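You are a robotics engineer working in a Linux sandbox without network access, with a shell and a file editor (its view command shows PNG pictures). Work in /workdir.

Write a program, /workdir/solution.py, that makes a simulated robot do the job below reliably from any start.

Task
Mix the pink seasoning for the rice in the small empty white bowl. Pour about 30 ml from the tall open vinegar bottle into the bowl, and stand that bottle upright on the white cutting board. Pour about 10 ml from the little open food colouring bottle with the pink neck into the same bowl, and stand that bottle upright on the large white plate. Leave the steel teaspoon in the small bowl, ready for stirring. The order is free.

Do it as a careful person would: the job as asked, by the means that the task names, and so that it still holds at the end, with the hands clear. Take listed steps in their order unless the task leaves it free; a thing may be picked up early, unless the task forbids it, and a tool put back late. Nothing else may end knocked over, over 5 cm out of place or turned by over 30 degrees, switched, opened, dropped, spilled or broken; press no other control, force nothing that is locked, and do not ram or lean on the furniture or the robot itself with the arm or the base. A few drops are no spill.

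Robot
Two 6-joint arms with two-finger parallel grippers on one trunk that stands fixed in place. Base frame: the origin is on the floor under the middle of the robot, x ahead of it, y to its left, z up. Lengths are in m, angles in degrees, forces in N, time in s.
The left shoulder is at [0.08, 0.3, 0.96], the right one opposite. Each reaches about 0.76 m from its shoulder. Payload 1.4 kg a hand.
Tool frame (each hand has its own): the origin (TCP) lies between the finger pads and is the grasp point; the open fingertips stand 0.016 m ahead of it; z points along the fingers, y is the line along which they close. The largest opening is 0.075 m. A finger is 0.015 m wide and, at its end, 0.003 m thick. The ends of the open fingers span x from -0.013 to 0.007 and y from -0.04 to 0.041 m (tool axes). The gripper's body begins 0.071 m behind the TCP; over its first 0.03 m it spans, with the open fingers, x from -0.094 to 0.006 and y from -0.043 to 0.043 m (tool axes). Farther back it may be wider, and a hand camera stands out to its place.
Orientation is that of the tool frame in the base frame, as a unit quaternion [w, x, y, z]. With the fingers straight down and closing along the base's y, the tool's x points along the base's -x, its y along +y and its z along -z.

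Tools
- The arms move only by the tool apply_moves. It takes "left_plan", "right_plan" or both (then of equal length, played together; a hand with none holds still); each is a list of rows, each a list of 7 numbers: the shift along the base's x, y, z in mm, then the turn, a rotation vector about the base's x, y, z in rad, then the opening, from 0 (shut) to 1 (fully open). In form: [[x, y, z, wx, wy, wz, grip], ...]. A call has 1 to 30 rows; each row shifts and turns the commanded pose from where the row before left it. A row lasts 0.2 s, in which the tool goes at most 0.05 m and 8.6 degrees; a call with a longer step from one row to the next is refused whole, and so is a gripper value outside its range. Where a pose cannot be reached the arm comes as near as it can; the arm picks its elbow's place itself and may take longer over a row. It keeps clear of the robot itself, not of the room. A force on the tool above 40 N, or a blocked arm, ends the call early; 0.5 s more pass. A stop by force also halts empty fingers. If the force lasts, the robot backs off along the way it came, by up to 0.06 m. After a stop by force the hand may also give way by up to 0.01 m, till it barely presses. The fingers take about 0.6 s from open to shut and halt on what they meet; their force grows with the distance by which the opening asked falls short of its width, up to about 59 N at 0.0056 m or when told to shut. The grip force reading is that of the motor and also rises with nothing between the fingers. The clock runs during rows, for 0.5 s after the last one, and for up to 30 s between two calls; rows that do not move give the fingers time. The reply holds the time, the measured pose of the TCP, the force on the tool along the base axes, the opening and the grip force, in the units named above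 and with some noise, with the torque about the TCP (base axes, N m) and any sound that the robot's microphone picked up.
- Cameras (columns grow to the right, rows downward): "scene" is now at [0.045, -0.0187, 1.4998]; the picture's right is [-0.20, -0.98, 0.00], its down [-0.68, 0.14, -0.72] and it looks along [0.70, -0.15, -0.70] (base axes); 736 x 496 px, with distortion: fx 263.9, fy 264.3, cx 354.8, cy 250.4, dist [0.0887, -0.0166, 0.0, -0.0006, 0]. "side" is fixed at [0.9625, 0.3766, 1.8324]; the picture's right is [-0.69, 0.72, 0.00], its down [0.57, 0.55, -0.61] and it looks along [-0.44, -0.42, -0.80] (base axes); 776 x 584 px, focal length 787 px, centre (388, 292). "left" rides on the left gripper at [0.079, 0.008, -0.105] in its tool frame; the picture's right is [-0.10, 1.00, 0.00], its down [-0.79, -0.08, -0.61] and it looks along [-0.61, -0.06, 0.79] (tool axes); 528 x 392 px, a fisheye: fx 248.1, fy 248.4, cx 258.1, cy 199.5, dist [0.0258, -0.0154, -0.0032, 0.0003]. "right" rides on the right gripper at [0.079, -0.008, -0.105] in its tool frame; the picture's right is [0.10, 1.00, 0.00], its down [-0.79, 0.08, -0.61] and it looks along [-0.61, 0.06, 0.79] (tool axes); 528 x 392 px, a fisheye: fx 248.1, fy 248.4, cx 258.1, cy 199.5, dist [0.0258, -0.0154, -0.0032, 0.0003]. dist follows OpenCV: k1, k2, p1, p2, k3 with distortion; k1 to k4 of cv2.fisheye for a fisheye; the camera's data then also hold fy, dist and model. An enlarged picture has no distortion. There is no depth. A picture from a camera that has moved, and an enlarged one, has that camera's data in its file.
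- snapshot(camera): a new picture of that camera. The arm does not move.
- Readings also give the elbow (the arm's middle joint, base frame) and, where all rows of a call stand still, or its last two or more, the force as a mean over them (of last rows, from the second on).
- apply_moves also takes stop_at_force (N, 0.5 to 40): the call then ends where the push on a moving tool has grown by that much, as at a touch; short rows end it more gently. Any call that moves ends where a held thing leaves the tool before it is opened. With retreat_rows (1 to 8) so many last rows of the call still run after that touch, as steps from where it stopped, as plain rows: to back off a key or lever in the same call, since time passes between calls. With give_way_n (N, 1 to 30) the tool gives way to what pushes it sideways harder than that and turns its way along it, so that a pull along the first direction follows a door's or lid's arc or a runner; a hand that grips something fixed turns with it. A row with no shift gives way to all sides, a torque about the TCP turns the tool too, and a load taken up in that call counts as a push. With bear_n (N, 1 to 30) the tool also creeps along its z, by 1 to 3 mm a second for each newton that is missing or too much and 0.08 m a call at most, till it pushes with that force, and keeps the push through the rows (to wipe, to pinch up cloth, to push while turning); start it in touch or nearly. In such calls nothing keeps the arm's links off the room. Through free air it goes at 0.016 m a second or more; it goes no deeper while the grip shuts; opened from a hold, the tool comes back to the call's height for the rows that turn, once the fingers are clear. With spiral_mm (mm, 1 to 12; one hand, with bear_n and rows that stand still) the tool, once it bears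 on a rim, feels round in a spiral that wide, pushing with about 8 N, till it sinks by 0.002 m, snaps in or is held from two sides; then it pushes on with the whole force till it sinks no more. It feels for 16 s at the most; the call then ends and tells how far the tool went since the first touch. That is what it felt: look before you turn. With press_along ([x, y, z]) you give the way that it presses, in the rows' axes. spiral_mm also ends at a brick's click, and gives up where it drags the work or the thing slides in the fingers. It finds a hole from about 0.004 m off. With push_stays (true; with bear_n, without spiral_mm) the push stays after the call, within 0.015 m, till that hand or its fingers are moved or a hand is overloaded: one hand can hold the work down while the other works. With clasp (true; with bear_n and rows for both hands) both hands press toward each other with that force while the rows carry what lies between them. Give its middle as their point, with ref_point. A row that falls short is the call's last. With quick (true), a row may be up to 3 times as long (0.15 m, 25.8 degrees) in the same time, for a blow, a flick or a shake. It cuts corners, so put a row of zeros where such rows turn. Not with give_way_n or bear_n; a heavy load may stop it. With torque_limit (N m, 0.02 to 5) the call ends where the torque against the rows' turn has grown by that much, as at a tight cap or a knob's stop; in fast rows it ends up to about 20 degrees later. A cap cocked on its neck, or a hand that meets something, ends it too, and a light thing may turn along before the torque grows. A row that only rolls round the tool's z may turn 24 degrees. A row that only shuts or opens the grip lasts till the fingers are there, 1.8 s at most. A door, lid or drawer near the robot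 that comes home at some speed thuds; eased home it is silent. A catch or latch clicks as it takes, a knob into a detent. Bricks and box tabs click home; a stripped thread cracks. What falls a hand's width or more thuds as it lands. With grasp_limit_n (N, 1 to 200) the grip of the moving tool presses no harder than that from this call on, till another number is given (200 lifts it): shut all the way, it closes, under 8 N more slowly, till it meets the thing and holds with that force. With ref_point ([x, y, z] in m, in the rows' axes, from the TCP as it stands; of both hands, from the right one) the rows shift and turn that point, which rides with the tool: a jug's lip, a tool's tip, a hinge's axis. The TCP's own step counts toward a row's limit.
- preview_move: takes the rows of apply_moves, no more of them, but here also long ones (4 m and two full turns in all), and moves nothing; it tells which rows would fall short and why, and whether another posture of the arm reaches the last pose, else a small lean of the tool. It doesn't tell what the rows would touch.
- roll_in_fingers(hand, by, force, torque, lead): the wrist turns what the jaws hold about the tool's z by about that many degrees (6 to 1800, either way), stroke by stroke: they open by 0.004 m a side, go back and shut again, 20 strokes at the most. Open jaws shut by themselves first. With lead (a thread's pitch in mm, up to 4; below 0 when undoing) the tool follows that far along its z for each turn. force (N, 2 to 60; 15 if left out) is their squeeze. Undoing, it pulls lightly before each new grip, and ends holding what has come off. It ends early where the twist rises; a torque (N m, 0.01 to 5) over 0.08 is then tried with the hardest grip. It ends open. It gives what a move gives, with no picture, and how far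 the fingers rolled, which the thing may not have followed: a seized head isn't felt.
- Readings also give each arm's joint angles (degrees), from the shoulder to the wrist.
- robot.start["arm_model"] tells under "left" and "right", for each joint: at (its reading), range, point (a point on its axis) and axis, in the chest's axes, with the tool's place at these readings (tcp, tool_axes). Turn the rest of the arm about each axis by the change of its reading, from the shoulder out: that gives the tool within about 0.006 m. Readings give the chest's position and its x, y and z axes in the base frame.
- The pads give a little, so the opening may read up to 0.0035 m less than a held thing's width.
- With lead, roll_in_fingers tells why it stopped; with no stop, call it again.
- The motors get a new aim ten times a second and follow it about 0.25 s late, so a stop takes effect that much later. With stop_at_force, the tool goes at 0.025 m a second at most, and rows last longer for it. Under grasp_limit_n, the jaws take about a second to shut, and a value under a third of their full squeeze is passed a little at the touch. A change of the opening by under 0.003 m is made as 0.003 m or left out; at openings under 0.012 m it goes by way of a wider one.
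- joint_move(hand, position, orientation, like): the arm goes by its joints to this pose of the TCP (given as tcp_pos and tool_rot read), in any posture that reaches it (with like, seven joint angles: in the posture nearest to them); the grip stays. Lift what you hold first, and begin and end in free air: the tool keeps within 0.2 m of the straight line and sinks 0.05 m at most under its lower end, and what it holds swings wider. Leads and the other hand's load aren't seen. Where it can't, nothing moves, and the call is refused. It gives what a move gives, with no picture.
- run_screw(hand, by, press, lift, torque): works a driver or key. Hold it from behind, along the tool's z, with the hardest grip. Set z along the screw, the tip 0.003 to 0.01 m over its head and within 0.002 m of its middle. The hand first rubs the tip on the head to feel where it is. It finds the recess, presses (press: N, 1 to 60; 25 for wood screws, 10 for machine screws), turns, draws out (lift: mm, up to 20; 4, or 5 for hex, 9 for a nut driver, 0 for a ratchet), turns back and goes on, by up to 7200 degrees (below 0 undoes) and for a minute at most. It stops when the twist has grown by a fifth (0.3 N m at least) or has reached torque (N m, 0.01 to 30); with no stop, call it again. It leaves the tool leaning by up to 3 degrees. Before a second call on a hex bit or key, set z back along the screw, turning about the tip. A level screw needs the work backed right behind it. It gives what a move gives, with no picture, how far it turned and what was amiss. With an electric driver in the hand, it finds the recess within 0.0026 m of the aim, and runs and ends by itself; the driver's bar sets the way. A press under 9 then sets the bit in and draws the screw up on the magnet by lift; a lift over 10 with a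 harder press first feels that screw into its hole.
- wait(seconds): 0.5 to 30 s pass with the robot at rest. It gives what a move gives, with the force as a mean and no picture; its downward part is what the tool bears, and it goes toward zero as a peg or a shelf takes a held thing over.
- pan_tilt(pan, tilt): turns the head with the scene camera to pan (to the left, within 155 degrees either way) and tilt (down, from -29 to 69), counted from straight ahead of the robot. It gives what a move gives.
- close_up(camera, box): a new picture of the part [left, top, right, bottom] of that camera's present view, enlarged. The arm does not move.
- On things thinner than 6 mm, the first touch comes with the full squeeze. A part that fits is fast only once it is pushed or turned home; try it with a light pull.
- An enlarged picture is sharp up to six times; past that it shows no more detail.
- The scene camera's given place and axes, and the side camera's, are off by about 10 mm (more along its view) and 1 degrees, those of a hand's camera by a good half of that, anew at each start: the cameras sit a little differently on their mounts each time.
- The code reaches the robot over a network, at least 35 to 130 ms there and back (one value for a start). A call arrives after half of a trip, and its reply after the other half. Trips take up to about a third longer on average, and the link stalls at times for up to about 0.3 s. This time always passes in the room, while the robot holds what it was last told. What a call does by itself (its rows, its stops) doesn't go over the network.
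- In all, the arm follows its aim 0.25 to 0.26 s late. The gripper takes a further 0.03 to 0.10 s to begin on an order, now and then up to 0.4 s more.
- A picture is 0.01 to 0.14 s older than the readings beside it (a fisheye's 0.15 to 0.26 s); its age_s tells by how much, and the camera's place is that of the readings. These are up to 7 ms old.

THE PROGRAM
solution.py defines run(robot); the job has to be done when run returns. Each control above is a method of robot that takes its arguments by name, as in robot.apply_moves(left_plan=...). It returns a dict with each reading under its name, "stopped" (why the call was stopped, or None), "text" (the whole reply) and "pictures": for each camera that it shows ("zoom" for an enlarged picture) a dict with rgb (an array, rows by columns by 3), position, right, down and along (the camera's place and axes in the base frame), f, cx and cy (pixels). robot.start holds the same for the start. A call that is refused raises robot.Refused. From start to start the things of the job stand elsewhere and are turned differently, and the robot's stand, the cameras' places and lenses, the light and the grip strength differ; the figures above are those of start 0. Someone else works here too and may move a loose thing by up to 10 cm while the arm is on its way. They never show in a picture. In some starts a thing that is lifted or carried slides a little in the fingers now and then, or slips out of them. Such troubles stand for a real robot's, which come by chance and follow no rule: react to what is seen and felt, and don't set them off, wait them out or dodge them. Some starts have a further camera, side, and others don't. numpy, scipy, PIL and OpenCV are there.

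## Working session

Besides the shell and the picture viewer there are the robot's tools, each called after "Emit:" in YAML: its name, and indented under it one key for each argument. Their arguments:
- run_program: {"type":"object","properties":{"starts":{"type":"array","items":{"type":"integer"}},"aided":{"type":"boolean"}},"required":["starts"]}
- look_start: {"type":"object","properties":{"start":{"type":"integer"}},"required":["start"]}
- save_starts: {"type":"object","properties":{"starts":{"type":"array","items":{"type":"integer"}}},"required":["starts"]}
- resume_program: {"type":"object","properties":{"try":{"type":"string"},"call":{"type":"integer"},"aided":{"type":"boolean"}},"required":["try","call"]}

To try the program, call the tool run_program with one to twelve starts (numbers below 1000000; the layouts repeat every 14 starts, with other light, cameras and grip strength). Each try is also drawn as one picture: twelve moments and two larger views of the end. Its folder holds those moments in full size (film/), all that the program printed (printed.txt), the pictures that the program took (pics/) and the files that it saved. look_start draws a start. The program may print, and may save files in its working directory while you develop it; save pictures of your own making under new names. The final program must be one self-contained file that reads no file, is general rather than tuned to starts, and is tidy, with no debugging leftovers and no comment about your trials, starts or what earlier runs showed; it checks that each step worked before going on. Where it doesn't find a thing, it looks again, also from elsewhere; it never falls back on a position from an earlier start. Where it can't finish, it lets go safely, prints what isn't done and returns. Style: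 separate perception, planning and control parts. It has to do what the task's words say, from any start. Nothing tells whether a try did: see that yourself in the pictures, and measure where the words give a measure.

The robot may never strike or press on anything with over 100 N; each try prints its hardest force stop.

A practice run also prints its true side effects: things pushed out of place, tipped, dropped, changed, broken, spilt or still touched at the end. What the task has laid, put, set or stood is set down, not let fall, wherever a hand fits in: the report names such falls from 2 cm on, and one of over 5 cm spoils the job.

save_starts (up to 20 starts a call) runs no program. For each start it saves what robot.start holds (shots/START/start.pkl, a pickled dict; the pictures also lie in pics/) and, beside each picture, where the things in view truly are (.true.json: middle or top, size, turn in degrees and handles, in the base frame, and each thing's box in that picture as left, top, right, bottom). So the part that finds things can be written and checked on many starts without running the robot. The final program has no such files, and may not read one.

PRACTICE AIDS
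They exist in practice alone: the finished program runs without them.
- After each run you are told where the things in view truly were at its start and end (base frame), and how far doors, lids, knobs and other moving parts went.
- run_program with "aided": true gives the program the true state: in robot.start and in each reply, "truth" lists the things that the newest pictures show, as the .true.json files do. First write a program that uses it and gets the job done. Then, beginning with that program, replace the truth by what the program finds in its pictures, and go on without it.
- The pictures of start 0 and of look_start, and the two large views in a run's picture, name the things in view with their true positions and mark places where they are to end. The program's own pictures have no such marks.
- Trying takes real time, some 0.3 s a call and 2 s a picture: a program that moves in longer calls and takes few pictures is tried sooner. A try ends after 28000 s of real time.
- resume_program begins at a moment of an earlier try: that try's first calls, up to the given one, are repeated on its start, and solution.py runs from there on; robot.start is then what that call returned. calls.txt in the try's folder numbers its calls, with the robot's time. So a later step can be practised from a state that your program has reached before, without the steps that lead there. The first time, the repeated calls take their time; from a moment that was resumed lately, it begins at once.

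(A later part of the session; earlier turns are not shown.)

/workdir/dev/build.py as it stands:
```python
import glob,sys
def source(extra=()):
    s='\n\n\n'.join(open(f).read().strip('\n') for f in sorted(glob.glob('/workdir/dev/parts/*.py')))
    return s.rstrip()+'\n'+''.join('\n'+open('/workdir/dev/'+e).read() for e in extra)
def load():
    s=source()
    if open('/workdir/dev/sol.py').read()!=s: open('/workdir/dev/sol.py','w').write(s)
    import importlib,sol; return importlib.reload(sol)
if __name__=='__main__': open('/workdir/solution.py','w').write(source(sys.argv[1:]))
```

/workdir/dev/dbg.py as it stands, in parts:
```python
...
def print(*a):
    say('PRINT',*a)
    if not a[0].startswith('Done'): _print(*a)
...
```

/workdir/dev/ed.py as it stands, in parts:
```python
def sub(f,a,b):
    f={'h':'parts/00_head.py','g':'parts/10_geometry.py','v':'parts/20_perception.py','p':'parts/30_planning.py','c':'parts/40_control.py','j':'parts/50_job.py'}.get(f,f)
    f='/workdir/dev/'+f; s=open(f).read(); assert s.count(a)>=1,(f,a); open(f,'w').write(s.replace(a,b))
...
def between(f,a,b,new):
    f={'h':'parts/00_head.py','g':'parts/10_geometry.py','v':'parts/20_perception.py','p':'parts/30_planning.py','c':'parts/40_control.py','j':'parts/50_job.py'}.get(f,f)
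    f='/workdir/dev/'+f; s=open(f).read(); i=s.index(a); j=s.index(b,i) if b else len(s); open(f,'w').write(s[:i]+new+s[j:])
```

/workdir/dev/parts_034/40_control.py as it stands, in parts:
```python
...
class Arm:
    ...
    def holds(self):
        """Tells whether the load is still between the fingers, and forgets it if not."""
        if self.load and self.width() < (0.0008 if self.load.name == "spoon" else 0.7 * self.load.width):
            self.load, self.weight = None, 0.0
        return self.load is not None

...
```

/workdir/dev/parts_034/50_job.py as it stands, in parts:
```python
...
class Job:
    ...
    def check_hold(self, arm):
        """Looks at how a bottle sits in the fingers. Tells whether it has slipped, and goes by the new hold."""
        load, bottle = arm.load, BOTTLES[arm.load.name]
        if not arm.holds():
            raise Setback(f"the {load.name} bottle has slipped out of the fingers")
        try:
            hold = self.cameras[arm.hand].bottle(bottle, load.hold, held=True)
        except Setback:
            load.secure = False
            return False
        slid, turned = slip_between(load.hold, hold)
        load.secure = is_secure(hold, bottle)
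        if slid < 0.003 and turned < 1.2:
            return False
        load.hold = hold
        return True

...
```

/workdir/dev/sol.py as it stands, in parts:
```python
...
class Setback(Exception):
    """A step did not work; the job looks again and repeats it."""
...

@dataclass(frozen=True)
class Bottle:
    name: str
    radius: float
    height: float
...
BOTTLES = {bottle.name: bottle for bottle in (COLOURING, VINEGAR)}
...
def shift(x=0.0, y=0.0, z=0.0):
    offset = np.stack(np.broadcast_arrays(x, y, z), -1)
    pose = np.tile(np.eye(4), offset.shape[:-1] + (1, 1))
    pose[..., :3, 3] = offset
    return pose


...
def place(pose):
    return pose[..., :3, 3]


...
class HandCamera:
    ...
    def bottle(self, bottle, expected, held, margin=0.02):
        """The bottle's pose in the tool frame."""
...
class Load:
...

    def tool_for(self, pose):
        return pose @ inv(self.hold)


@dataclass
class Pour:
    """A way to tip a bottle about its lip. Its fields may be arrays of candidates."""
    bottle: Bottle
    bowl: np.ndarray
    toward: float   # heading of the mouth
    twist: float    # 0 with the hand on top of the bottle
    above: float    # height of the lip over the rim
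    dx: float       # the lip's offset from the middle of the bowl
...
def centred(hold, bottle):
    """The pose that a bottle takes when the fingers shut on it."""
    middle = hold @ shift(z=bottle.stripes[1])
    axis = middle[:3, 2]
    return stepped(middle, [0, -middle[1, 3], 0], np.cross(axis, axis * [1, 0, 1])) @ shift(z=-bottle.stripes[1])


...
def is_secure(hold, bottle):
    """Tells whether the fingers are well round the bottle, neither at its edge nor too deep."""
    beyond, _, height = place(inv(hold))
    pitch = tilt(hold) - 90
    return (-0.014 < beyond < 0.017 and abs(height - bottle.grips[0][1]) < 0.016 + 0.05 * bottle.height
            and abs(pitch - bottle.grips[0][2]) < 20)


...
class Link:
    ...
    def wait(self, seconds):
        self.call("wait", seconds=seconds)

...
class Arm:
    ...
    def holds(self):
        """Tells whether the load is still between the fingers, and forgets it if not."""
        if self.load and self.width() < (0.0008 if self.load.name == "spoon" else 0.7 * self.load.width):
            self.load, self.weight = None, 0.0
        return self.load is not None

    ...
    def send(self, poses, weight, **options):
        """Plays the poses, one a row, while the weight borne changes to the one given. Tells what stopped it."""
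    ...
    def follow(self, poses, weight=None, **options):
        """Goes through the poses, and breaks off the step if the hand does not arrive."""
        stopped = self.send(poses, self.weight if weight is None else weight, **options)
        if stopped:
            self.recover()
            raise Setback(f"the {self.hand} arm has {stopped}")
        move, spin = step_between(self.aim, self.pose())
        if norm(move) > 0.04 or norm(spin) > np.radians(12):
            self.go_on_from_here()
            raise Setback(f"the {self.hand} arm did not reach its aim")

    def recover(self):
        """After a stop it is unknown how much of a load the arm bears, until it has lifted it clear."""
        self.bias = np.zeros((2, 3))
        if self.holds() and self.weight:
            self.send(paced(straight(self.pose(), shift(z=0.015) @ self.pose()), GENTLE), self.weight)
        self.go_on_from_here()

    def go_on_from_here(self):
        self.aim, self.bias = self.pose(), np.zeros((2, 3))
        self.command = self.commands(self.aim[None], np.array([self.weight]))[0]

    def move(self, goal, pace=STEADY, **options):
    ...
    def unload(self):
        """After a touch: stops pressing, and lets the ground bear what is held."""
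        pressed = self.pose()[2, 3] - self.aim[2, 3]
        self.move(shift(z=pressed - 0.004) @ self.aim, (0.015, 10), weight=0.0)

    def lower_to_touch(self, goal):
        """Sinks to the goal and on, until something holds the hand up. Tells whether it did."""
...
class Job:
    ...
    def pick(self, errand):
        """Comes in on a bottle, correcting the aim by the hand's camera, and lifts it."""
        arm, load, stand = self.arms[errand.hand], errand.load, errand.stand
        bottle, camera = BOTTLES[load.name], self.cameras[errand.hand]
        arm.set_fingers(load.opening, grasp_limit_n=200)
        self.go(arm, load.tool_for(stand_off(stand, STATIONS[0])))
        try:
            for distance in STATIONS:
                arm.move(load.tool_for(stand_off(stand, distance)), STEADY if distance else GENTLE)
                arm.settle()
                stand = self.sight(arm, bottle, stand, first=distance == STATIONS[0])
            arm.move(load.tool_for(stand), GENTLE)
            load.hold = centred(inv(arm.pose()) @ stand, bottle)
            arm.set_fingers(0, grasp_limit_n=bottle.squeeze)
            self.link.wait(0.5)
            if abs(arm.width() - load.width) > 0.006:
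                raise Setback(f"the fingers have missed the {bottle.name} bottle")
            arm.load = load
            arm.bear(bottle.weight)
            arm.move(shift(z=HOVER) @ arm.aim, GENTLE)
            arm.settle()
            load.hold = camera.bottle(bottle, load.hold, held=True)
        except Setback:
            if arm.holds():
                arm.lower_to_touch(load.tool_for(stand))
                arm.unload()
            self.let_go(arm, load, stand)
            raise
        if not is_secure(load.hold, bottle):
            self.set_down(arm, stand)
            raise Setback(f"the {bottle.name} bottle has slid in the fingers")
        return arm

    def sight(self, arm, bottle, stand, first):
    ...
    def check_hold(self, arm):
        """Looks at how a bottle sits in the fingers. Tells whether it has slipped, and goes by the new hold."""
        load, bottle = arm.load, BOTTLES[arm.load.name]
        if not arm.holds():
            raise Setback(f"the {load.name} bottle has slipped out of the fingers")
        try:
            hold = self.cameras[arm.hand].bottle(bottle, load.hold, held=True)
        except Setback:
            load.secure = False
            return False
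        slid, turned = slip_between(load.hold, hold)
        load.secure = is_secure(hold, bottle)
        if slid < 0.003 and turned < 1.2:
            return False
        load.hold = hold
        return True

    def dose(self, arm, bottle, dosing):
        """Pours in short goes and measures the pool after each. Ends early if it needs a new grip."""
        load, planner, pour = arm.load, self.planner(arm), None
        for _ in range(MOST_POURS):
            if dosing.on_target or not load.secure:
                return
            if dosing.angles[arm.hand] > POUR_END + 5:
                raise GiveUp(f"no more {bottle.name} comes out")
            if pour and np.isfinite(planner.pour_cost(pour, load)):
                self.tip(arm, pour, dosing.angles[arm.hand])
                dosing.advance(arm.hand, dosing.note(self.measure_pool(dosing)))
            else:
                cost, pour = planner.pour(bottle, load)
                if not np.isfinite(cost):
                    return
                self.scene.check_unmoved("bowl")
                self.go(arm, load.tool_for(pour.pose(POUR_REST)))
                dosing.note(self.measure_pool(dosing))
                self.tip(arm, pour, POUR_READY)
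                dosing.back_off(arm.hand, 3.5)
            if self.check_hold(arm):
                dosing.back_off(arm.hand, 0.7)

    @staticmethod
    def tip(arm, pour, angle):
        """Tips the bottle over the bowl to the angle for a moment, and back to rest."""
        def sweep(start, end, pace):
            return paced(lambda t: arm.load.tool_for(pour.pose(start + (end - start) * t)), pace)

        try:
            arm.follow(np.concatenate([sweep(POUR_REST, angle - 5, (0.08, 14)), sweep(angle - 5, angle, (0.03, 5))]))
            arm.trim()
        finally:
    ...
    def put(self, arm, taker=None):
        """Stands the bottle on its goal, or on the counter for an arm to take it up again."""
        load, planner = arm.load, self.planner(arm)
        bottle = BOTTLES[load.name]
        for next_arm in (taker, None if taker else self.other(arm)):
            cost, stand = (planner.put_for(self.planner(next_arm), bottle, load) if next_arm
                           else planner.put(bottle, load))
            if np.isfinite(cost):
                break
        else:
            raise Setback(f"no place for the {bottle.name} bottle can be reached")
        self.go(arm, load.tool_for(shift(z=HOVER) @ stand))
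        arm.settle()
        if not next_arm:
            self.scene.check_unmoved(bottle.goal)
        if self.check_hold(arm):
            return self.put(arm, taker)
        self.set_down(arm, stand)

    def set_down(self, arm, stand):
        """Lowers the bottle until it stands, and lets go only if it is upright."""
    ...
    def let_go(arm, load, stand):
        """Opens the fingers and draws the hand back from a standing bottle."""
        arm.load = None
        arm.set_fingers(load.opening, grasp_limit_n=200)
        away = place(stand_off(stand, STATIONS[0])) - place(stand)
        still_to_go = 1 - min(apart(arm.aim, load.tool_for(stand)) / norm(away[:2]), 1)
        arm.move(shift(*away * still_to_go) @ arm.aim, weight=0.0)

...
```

```bash
cd /workdir/dev; grep -E "find_bottle vin True|check_hold|advance| pour " ../runs/039_start213/dbg.txt | cut -c1-150 | sed -n '14,110p' | grep -v advance
```

```text
243 [156 p69] find_bottle vin True 0.96 [-0. -0.  0.] [2.3 0.  0. ] ([0.538, -0.223, 1.025], 59)
243 [156 p69] check_hold True secure True [0.005 0.    0.094] 17.6
253 [162 p72] find_bottle vin True 1.00 [ 0.  0. -0.] [-0.6 -0.1  0. ] ([0.538, -0.224, 1.023], 60)
260 [166 p74] find_bottle vin True 0.96 [ 0. -0. -0.] [ 0.3  0.1 -0. ] ([0.538, -0.224, 1.023], 60)
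268 [170 p76] find_bottle vin True 0.96 [ 0. -0. -0.] [ 0. -0. -0.] ([0.538, -0.223, 1.019], 60)
279 [176 p79] find_bottle vin True 0.96 [ 0. -0. -0.] [ 0.2 -0.2 -0. ] ([0.54, -0.225, 1.023], 60)
289 [182 p82] find_bottle vin True 1.00 [ 0. -0. -0.] [-0.4 -0.   0. ] ([0.539, -0.224, 1.024], 60)
300 [188 p85] find_bottle vin True 0.96 [ 0. -0. -0.] [ 0.1 -0.1 -0. ] ([0.54, -0.225, 1.026], 60)
310 [194 p88] find_bottle vin True 0.96 [ 0. -0. -0.] [-2.   0.1  0. ] ([0.539, -0.224, 1.028], 60)
310 [194 p88] check_hold True secure True [0.004 0.    0.094] 17.5
319 [198 p90] find_bottle vin True 1.00 [-0. -0.  0.] [ 1.8 -0.2 -0. ] ([0.54, -0.224, 1.023], 59)
319 [198 p90] check_hold True secure True [0.005 0.    0.094] 17.8
327 [202 p92] find_bottle vin True 0.92 [ 0.  0. -0.] [-2.4  0.1  0. ] ([0.54, -0.224, 1.028], 60)
327 [202 p92] check_hold True secure True [0.004 0.    0.094] 17.7
337 [208 p95] find_bottle vin True 1.00 [-0. -0.  0.] [ 2.2 -0.1  0. ] ([0.54, -0.224, 1.023], 59)
337 [208 p95] check_hold True secure True [0.005 0.    0.094] 17.8
347 [214 p98] find_bottle vin True 0.96 [ 0.  0. -0.] [-2.1 -0.2 -0. ] ([0.54, -0.224, 1.026], 60)
347 [214 p98] check_hold True secure True [0.004 0.    0.094] 18.0
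355 [218 p100] find_bottle vin True 1.00 [ 0. -0.  0.] [ 2.3  0.6 -0. ] ([0.54, -0.224, 1.027], 59)
355 [218 p100] check_hold True secure True [0.004 0.    0.094] 17.5
363 [222 p102] find_bottle vin True 0.92 [ 0. -0. -0.] [ 0.6 -0.1  0. ] ([0.541, -0.224, 1.023], 60)
371 [226 p104] find_bottle vin True 0.92 [ 0. -0. -0.] [ 0.9 -0.2  0. ] ([0.54, -0.224, 1.024], 60)
379 [230 p106] find_bottle vin True 0.92 [ 0.  0. -0.] [ 0.6 -0.3  0. ] ([0.539, -0.223, 1.021], 60)
389 [236 p109] find_bottle vin True 0.96 [ 0.  0. -0.] [-2.   0.1 -0. ] ([0.539, -0.223, 1.022], 60)
389 [236 p109] check_hold True secure True [0.004 0.    0.094] 17.4
400 [242 p112] find_bottle vin True 0.96 [-0.  0.  0.] [ 1.8 -0.3 -0. ] ([0.54, -0.222, 1.026], 59)
400 [242 p112] check_hold True secure True [0.005 0.    0.094] 17.7
408 [246 p114] find_bottle vin True 0.92 [ 0. -0. -0.] [ 0.8 -0.3 -0. ] ([0.539, -0.224, 1.025], 60)
416 [250 p116] find_bottle vin True 1.00 [-0. -0. -0.] [-1.6 -0.4  0. ] ([0.539, -0.224, 1.023], 60)
416 [250 p116] check_hold True secure True [0.005 0.    0.094] 18.0
424 [254 p118] find_bottle vin True 1.00 [ 0. -0.  0.] [ 1.7  0.2 -0. ] ([0.54, -0.224, 1.024], 59)
424 [254 p118] check_hold True secure True [0.005 0.    0.094] 17.8
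432 [258 p120] find_bottle vin True 0.92 [ 0.  0. -0.] [0.6 0.1 0. ] ([0.539, -0.222, 1.021], 60)
440 [262 p122] find_bottle vin True 0.96 [ 0.  0. -0.] [-2.   0.4  0. ] ([0.539, -0.223, 1.022], 60)
440 [262 p122] check_hold True secure True [0.004 0.001 0.094] 17.5
450 [268 p125] find_bottle vin True 0.96 [-0.  0.  0.] [ 1.9 -0.2 -0. ] ([0.54, -0.222, 1.029], 58)
450 [268 p125] check_hold True secure True [0.005 0.    0.094] 17.7
458 [272 p127] find_bottle vin True 1.00 [ 0.  0. -0.] [-1.8 -0.1  0. ] ([0.54, -0.222, 1.023], 60)
458 [272 p127] check_hold True secure True [0.004 0.    0.094] 17.8
466 [276 p129] find_bottle vin True 0.96 [-0.  0.  0.] [-0.2 -0.4 -0. ] ([0.539, -0.221, 1.029], 59)
474 [280 p131] find_bottle vin True 1.00 [-0.  0.  0.] [ 1.5 -0.2 -0. ] ([0.54, -0.221, 1.022], 59)
474 [280 p131] check_hold True secure True [0.005 0.    0.094] 18.0
482 [284 p133] find_bottle vin True 0.96 [ 0.  0. -0.] [-2. -0. -0.] ([0.54, -0.222, 1.023], 60)
482 [284 p133] check_hold True secure True [0.004 0.    0.094] 18.0
489 [288 p135] find_bottle vin True 0.96 [-0. -0.  0.] [2.4 0.1 0. ] ([0.539, -0.222, 1.027], 59)
489 [288 p135] check_hold True secure True [0.005 0.    0.094] 17.9
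497 [291 p136] find_bottle vin True 0.83 [ 1. -1. -0.] [-0.6  0.9 -0. ] ([0.429, 0.038, 1.025], 2)
503 [295 p137] find_bottle vin True 0.83 [ 1. -1. -1.] [-0.8  2.   0. ] ([0.432, 0.04, 0.999], 1)
503 [295 p137] check_hold True secure True [0.004 0.001 0.095] 15.9
547 [325 p148] find_bottle vin True 0.92 [-1.  0.  1.] [-0.8 -1.5  0. ] ([0.432, 0.037, 1.025], 1)
547 [325 p148] pour 1.22 toward 97.5 twist -30 above 0.046 aside [0. 0. 0.]
559 [331 p151] find_bottle vin True 1.00 [-0. -1. -0.] [-0.3 -0.2  0. ] ([0.535, -0.217, 1.034], 59)
566 [335 p153] find_bottle vin True 1.00 [-0. -1.  0.] [ 0.8 -0.7 -0. ] ([0.535, -0.216, 1.023], 60)
574 [339 p155] find_bottle vin True 1.00 [-0. -1. -0.] [-0.2 -0.2 -0. ] ([0.536, -0.216, 1.028], 59)
582 [343 p157] find_bottle vin True 1.00 [-0. -1. -0.] [-0.1 -0.1 -0. ] ([0.536, -0.216, 1.028], 59)
589 [347 p159] find_bottle vin True 1.00 [-0. -1. -0.] [ 1.3 -0.  -0. ] ([0.537, -0.215, 1.027], 59)
589 [347 p159] check_hold True secure True [0.009 0.001 0.101] 16.4
599 [353 p162] find_bottle vin True 1.00 [-0.  0. -0.] [ 0.  -0.1  0. ] ([0.537, -0.214, 1.03], 60)
607 [357 p164] find_bottle vin True 0.96 [-0. -0. -0.] [ 0.2 -0.2  0. ] ([0.536, -0.216, 1.025], 60)
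614 [361 p166] find_bottle vin True 1.00 [-0.  0. -0.] [-0.  -0.2  0. ] ([0.536, -0.216, 1.027], 60)
```

```bash
cd /workdir/dev; cat sol.py | head -20; cat > h3.py <<'E'
import pickle,glob,sys,numpy as np
for d in sorted(glob.glob(f'../runs/{sys.argv[1]}_*')):
    L=pickle.load(open(d+'/log.pkl','rb'))
    for B in ('colouring','vinegar'):
        o=[]
        for e in L:
            if e.get('held') and e['B']==B and e['res'][0]>.55:
                p=e['res'][1]; a=p[:3,2]; m=p[:3,3]+a*(.0417 if B=='colouring' else .1)
                o.append(('P' if 'pick' in e['stack'][:4] else 'd' if 'dose' in e['stack'] else 'p')+f'{np.degrees(np.arcsin(a[1])):.1f}')
        print(d[-3:],B[:3],*o[:26])
E
python3 h3.py 039; grep -E "find_bottle vin True|trim|pool_volume|check_hold|advance| pour " ../runs/039_start218/dbg.txt | cut -c1-150 | awk '$1>185 && $1<280'
```

```text
"""Mix the pink rice seasoning: dose two bottles into the bowl, put them away, add the spoon.

Parts: the things, geometry, perception, planning, control and the job itself.
Lengths are in m, angles in degrees, volumes in ml. Poses are 4x4 matrices, and most functions
take whole stacks of them.
"""
from dataclasses import dataclass, replace
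from typing import Callable

import cv2
import numpy as np
from numpy.linalg import inv, norm
from scipy.ndimage import gaussian_filter1d, map_coordinates
from scipy.spatial.transform import Rotation


class Setback(Exception):
    """A step did not work; the job looks again and repeats it."""


212 col P2.3 d-0.2 d-0.7 d-1.2 d-1.1 d-1.2 d-1.2 d-1.1 d-1.1 d-1.0 p-1.0 p-0.9 p-0.3
212 vin P-0.2 d-0.4 d0.0 d-0.3 d-0.5 d-0.2 d-0.3 d-0.0 d-0.2 p-0.1 p0.1
213 col P0.4 d0.6 d0.5 d0.7 d1.0 d0.8 d0.8 d0.8 d0.7 p0.4 p0.4
213 vin P-0.4 d1.1 d-1.2 d-0.6 d-1.5 d-1.3 d-1.4 d-0.9 d-1.3 d0.8 d-1.0 d1.3 d-0.9 d1.3 d-1.0 d-1.6 d-1.9 d-1.6 d1.0 d-0.9 d-1.7 d0.7 d-1.0 d-1.6 d1.0 d-0.9
214 col P0.7 d1.1 d1.0 d1.0 d0.8 d0.9 d0.7 d0.7 p0.9 p0.9
214 vin P-0.1 d0.5 d0.4 d0.5 d0.7 d0.5 d0.6 d0.4 d0.6 p0.7 p0.5
215 col P0.5 d-0.2 d-0.4 d-0.4 d-0.4 d-0.4 d-0.2 d-0.3 d-0.5 p0.2 p0.2 p-0.2
215 vin P0.2 d0.3 d0.4 d0.4 d0.3 d0.3 d0.4 d0.3 d0.4 d0.4 d0.4 d0.3 p0.5 p0.4
216 col P1.3 d0.0 d-0.1 d-0.1 d-0.1 d-0.1 d-0.1 d-0.2 d-0.2 d0.1 p0.1 p0.3
216 vin P-1.3 d-1.6 d-0.9 d-0.8 d-1.0 d-2.1 d0.4 d1.8 d2.0 d1.7 d1.8 d1.9 d1.9 d1.5 p-0.9 p-1.3 p0.1
217 col P-0.8 d-0.3 d0.0 d0.1 d0.2 d0.3 d-0.2 d0.1 p-0.6 p-0.1
217 vin P-1.0 d1.8 d-1.4 d1.5 d1.8 d1.8 d-2.1 d-1.5 d-2.2 d-1.8 d-2.0 d-2.7 d2.1 p1.6
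218 col P-0.7 d-0.6 d-0.6 d-1.0 d-0.8 d-0.7 d-1.0 d-0.7 p0.3 p-0.6
218 vin P-0.8 d-0.5 d-1.2 d0.3 d-1.2 d-0.6 d1.9 d-0.6 d-1.0 d1.9 d-1.2 p-0.4 p1.3 p1.3 p1.3
219 col P-0.5 d0.2 d0.1 d0.1 d0.1 d0.2 d0.2 d0.3 d0.3 p-0.1 p0.0
219 vin P0.1 d1.2 d0.0 d1.4 d0.0 d0.7 d0.7 d1.2 d0.8 d0.8 d0.8 d0.8 p-1.0 p-1.2 p-1.3
220 col P0.6 d0.3 d0.5 p0.8 p0.5 P0.2 d0.3 d0.1 d0.1 d0.1 d0.1 d0.1 d-0.2 d0.5 d0.4 d0.5 d0.6 d0.5 d0.5 d0.5 p0.1 p0.3
220 vin P1.1 d-0.1 d-0.8 d-0.4 d-0.2 d-0.7 d-1.1 d-1.2 d-0.7 d-1.0 p0.6 p0.0 p1.1
221 col P0.5 d-0.2 d-0.1 d-0.2 d-0.2 d0.0 d-0.1 d-0.3 p-0.5 p-0.5
221 vin P-1.7 d1.2 d1.2 d1.5 d1.2 d1.2 d1.3 d1.4 d1.1 d1.3 d1.3 d1.2 d1.1 p0.1 p-0.4 p-0.6
222 col P-1.6 d-1.8 d-1.8 d-2.0 d-1.9 d-1.9 d-1.9 d-1.7 d-1.5 d-1.3 p-1.7 p-1.2
222 vin P-0.9 d-0.4 d-0.4 d-0.4 d-0.4 d-0.5 d-0.5 d-0.3 d-0.4 d-0.4 p-0.9 p-1.0
223 col P0.2 d-0.4 d-0.3 d-1.0 d-0.2 d-0.5 d-0.1 p-0.6 p-0.5 P-1.2 d-2.1 d-2.0 d-0.9 d-1.4 d-0.7 d-1.0 d-0.7 d-0.5 d-0.3 d0.0 p-0.4 p-0.1
223 vin P-0.9 d0.6 d0.4 d0.8 d1.0 d0.7 d1.0 d0.4 d0.1 d0.2 d1.3 d1.4 d0.6 d0.8 d0.7 d0.0 d0.1 p0.1 p-0.0 p0.1 P-0.1
188 [136 p58] find_bottle vin True 0.83 [-0. -0. -0.] [ 0.8 -0.7  0. ] ([0.44, -0.178, 1.026], 1)
188 [136 p58] pour 1.44 toward -112.5 twist 50 above 0.046 aside [0. 0. 0.]
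194 [139 p60] pool_volume 9.63731089696849
197 [140 p60] trim tilt aim 70.00 read 68.50 err [-1.  0. 19.] F [-0.9, 1.2, -2.7]
199 [142 p61] find_bottle vin True 0.96 [-0.  0.  0.] [-0.4  0.   0. ] ([0.561, 0.04, 1.026], 58)
204 [143 p61] trim tilt aim 82.00 read 80.46 err [ 1. -0.  2.] F [0.6, 0.8, -3.0]
206 [145 p62] pool_volume 7.551328564553501
208 [147 p63] pool_volume 9.76376014579305
208 [147 p63] advance 0.6 next 83.42
208 [148 p64] find_bottle vin True 0.92 [ 0.  0. -0.] [ 0.4  0.4 -0. ] ([0.562, 0.039, 1.017], 58)
213 [149 p64] trim tilt aim 83.42 read 81.88 err [1. 0. 2.] F [3.8, -3.2, -0.9]
216 [151 p65] pool_volume 7.507312352806534
218 [153 p66] pool_volume 9.841373042636413
218 [153 p66] advance 0.6 next 84.85
218 [154 p67] find_bottle vin True 0.96 [-0.  0.  0.] [-1.2 -0.3 -0. ] ([0.563, 0.039, 1.017], 58)
218 [154 p67] check_hold True secure True [ 0.006 -0.     0.093] 16.9
223 [155 p67] trim tilt aim 84.15 read 82.52 err [ 0. -0. -3.] F [-8.0, 6.8, -6.1]
225 [157 p68] pool_volume 7.27358138352283
227 [159 p69] pool_volume 9.839862471313323
227 [159 p69] advance 0.6 next 85.57
227 [160 p70] find_bottle vin True 0.92 [ 0. -0. -0.] [1.5 0.4 0. ] ([0.562, 0.039, 1.019], 59)
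227 [160 p70] check_hold True secure True [ 0.006 -0.     0.094] 16.5
232 [161 p70] trim tilt aim 84.87 read 83.38 err [1. 0. 1.] F [-4.6, 4.7, -5.6]
235 [163 p71] pool_volume 9.75945442416081
235 [163 p71] advance 0.6 next 86.29
235 [164 p72] find_bottle vin True 0.96 [-0. -0.  0.] [-0.6 -0.  -0. ] ([0.561, 0.039, 1.019], 58)
240 [165 p72] trim tilt aim 86.29 read 84.95 err [-0.  1.  0.] F [-5.6, 5.2, -6.3]
243 [167 p73] pool_volume 9.741190118866253
243 [167 p73] advance 0.5 next 87.72
243 [168 p74] find_bottle vin True 0.96 [-0.  1.  0.] [-3.1 -0.8  0. ] ([0.561, 0.039, 1.019], 58)
243 [168 p74] check_hold True secure True [ 0.007 -0.     0.093] 17.3
248 [169 p74] trim tilt aim 87.02 read 85.42 err [ 0.  1. -0.] F [-5.4, 5.0, -5.5]
251 [171 p75] pool_volume 11.535808179070036
253 [173 p76] pool_volume 11.515073802328356
253 [173 p76] advance 2.3 next 88.36
253 [174 p77] find_bottle vin True 0.96 [ 0. -0. -0.] [ 2.5  0.7 -0. ] ([0.561, 0.039, 1.018], 61)
253 [174 p77] check_hold True secure True [ 0.006 -0.     0.094] 16.6
258 [175 p77] trim tilt aim 87.66 read 86.55 err [-0. -0. -1.] F [-4.9, 4.1, -4.3]
261 [177 p78] pool_volume 11.730361520014755
261 [177 p78] advance 2.5 next 88.99
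261 [178 p79] find_bottle vin True 0.92 [ 0. -0. -0.] [ 0.3  0.3 -0. ] ([0.561, 0.038, 1.02], 58)
266 [179 p79] trim tilt aim 88.99 read 87.61 err [ 0. -0.  1.] F [-2.2, 0.9, -4.2]
269 [181 p80] pool_volume 11.894170253604454
269 [181 p80] advance 2.7 next 90.31
269 [182 p81] find_bottle vin True 0.96 [-0.  0.  0.] [-2.5 -0.7 -0. ] ([0.562, 0.039, 1.02], 58)
269 [182 p81] check_hold True secure True [ 0.006 -0.     0.093] 17.3
274 [183 p81] trim tilt aim 89.61 read 88.51 err [ 1.  0. -0.] F [-3.1, 4.3, -4.6]
277 [185 p82] pool_volume 40.46870929335326
279 [187 p83] pool_volume 40.168016778584395
279 [187 p83] advance 31.0 next 86.85
279 [188 p84] find_bottle vin True 0.92 [ 0. -1. -0.] [ 3.1  0.6 -0. ] ([0.562, 0.038, 1.021], 61)
279 [188 p84] check_hold True secure True [ 0.006 -0.     0.094] 16.6
```

```bash
cd /workdir/dev; cp -r parts parts_039; cat ed.py; cat > ed_a.py <<'E'
from ed import *
sub('p','''    def tool_for(self, pose):
        return pose @ inv(self.hold)
''','''    def tool_for(self, pose):
        return pose @ inv(self.hold)

    def at_neck(self, width):
        """Fingers that have closed well below a bottle's width have slid up to its shoulder or neck."""
        return self.name in BOTTLES and width < 0.8 * self.width

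    def go_by_neck(self, width):
        """Takes in how far the bottle must have slid at least."""
        least = BOTTLES[self.name].height * np.interp(width / self.width, (0.4, 0.8), (0.82, 0.68))
        self.hold, self.secure = self.hold @ shift(z=min(place(inv(self.hold))[2] - least, 0)), False
''')
sub('p','''    """The pose that a bottle takes when the fingers shut on it."""''','''    """The nearest pose that a bottle can have between shut fingers."""''')
sub('c','''        """Tells whether the load is still between the fingers, and forgets it if not."""
        if self.load and self.width() < (0.0008 if self.load.name == "spoon" else 0.7 * self.load.width):
            self.load, self.weight = None, 0.0
''','''        """Tells whether the load is still between the fingers, and takes in what their opening says of it."""
        if self.load and self.width() < (0.008 if self.load.name in BOTTLES else 0.0008):
            self.load, self.weight = None, 0.0
        elif self.load and self.load.at_neck(self.width()):
            self.load.go_by_neck(self.width())
''')
sub('c','''        """Goes through the poses, and breaks off the step if the hand does not arrive."""
        stopped = self.send(poses, self.weight if weight is None else weight, **options)
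        if stopped:
            self.recover()
            raise Setback(f"the {self.hand} arm has {stopped}")
''','''        """Goes through the poses, and breaks off the step if the hand does not arrive with its load."""
        width = self.width()
        stopped = self.send(poses, self.weight if weight is None else weight, **options)
        if stopped or self.load and self.width() < width - 0.005:
            self.recover()
            raise Setback(f"the {self.hand} arm has {stopped or 'lost its hold'}")
''')
sub('c','''        """After a stop it is unknown how much of a load the arm bears, until it has lifted it clear."""
        self.bias = np.zeros((2, 3))
        if self.holds() and self.weight:
''','''        """After a stop it is unknown how much of a load the arm bears, until it has lifted it clear.

        A bottle that is held by its neck only is not lifted: most likely it has stayed on the ground.
        """
        self.bias = np.zeros((2, 3))
        self.link.wait(0.5)
        if self.holds() and self.load.at_neck(self.width()):
            self.weight = 0.0
        elif self.load and self.weight:
''')
sub('j','''        bottle, camera = BOTTLES[load.name], self.cameras[errand.hand]
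''','''        bottle = BOTTLES[load.name]
''')
sub('j','''            load.hold = camera.bottle(bottle, load.hold, held=True)
        except Setback:
            if arm.holds():
                arm.lower_to_touch(load.tool_for(stand))
                arm.unload()
            self.let_go(arm, load, stand)
            raise
        if not is_secure(load.hold, bottle):
            self.set_down(arm, stand)
            raise Setback(f"the {bottle.name} bottle has slid in the fingers")
        return arm
''','''            self.check_hold(arm)
            if not load.secure:
                raise Setback(f"the {bottle.name} bottle has slid in the fingers")
        except Setback:
            if arm.holds():
                self.check_hold(arm)
                self.set_down(arm, stand)
            else:
                self.let_go(arm, load, stand)
            raise
        return arm
''')
sub('j','''            hold = self.cameras[arm.hand].bottle(bottle, load.hold, held=True)
''','''            hold = centred(self.cameras[arm.hand].bottle(bottle, load.hold, held=True), bottle)
''')
E
python3 ed_a.py; python3 build.py dbg.py; python3 tidy.py | head -3
```

```text
def sub(f,a,b):
    f={'h':'parts/00_head.py','g':'parts/10_geometry.py','v':'parts/20_perception.py','p':'parts/30_planning.py','c':'parts/40_control.py','j':'parts/50_job.py'}.get(f,f)
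    f='/workdir/dev/'+f; s=open(f).read(); assert s.count(a)>=1,(f,a); open(f,'w').write(s.replace(a,b))
import re
def between(f,a,b,new):
    f={'h':'parts/00_head.py','g':'parts/10_geometry.py','v':'parts/20_perception.py','p':'parts/30_planning.py','c':'parts/40_control.py','j':'parts/50_job.py'}.get(f,f)
    f='/workdir/dev/'+f; s=open(f).read(); i=s.index(a); j=s.index(b,i) if b else len(s); open(f,'w').write(s[:i]+new+s[j:])
1981 lines; long: [(1917, 170), (1940, 139), (1949, 144), (1950, 157), (1952, 179), (1954, 175), (1955, 134), (1958, 203), (1967, 188)]
trailing [] triple blank []
unused ['io']
```

```bash
cd /workdir/dev; cat > ed_b.py <<'E'
from ed import *
between('p','    def at_neck(self, width):','\n\n@dataclass\nclass Pour:','''    def has_slid_to_neck(self, width):
        """Fingers that close well below a bottle's width have slid up to its shoulder or neck."""
        return self.name in BOTTLES and width < 0.8 * self.width

    def take_by_neck(self, width):
        """Moves the hold up to where the bottle is about this wide."""
        bottle = BOTTLES[self.name]
        height = bottle.height * np.interp(width / bottle.radius, (0.8, 1.6), (0.85, 0.7))
        self.hold = self.hold @ shift(z=place(inv(self.hold))[2] - height)
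        self.width, self.secure = width, False
''')
between('c','        """Tells whether the load is still between the fingers, and takes','        return self.load is not None','''        """Tells whether the load is still between the fingers, and forgets it if not."""
        if self.load and self.width() < (0.008 if self.load.name in BOTTLES else 0.0008):
            self.load, self.weight = None, 0.0
''')
sub('c','''        width = self.width()
        stopped = self.send(poses, self.weight if weight is None else weight, **options)
        if stopped or self.load and self.width() < width - 0.005:
''','''        stopped = self.send(poses, self.weight if weight is None else weight, **options)
        if stopped or self.load and self.load.has_slid_to_neck(self.width()):
''')
sub('c','''        if self.holds() and self.load.at_neck(self.width()):
            self.weight = 0.0
''','''        if self.holds() and self.load.has_slid_to_neck(self.width()):
            self.load.take_by_neck(self.width())
            self.weight = 0.0
''')
sub('j','''        load.secure = is_secure(hold, bottle)
''','''        load.secure = load.secure and is_secure(hold, bottle)
''')
E
python3 ed_b.py; python3 build.py; python3 tidy.py | head -3; python3 build.py dbg.py; diff parts_039/40_control.py parts/40_control.py; diff parts_039/50_job.py parts/50_job.py
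```

```text
1898 lines; long: []
trailing [] triple blank []
unused []
78c78
<         if self.load and self.width() < (0.0008 if self.load.name == "spoon" else 0.7 * self.load.width):
---
>         if self.load and self.width() < (0.008 if self.load.name in BOTTLES else 0.0008):
121c121
<         """Goes through the poses, and breaks off the step if the hand does not arrive."""
---
>         """Goes through the poses, and breaks off the step if the hand does not arrive with its load."""
123c123
<         if stopped:
---
>         if stopped or self.load and self.load.has_slid_to_neck(self.width()):
125c125
<             raise Setback(f"the {self.hand} arm has {stopped}")
---
>             raise Setback(f"the {self.hand} arm has {stopped or 'lost its hold'}")
132c132,135
<         """After a stop it is unknown how much of a load the arm bears, until it has lifted it clear."""
---
>         """After a stop it is unknown how much of a load the arm bears, until it has lifted it clear.
> 
>         A bottle that is held by its neck only is not lifted: most likely it has stayed on the ground.
>         """
134c137,141
<         if self.holds() and self.weight:
---
>         self.link.wait(0.5)
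>         if self.holds() and self.load.has_slid_to_neck(self.width()):
>             self.load.take_by_neck(self.width())
>             self.weight = 0.0
>         elif self.load and self.weight:
162c162
<         bottle, camera = BOTTLES[load.name], self.cameras[errand.hand]
---
>         bottle = BOTTLES[load.name]
180c180,182
<             load.hold = camera.bottle(bottle, load.hold, held=True)
---
>             self.check_hold(arm)
>             if not load.secure:
>                 raise Setback(f"the {bottle.name} bottle has slid in the fingers")
183,185c185,188
<                 arm.lower_to_touch(load.tool_for(stand))
<                 arm.unload()
<             self.let_go(arm, load, stand)
---
>                 self.check_hold(arm)
>                 self.set_down(arm, stand)
>             else:
>                 self.let_go(arm, load, stand)
187,189d189
<         if not is_secure(load.hold, bottle):
<             self.set_down(arm, stand)
<             raise Setback(f"the {bottle.name} bottle has slid in the fingers")
208c208
<             hold = self.cameras[arm.hand].bottle(bottle, load.hold, held=True)
---
>             hold = centred(self.cameras[arm.hand].bottle(bottle, load.hold, held=True), bottle)
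213c213
<         load.secure = is_secure(hold, bottle)
---
>         load.secure = load.secure and is_secure(hold, bottle)
```

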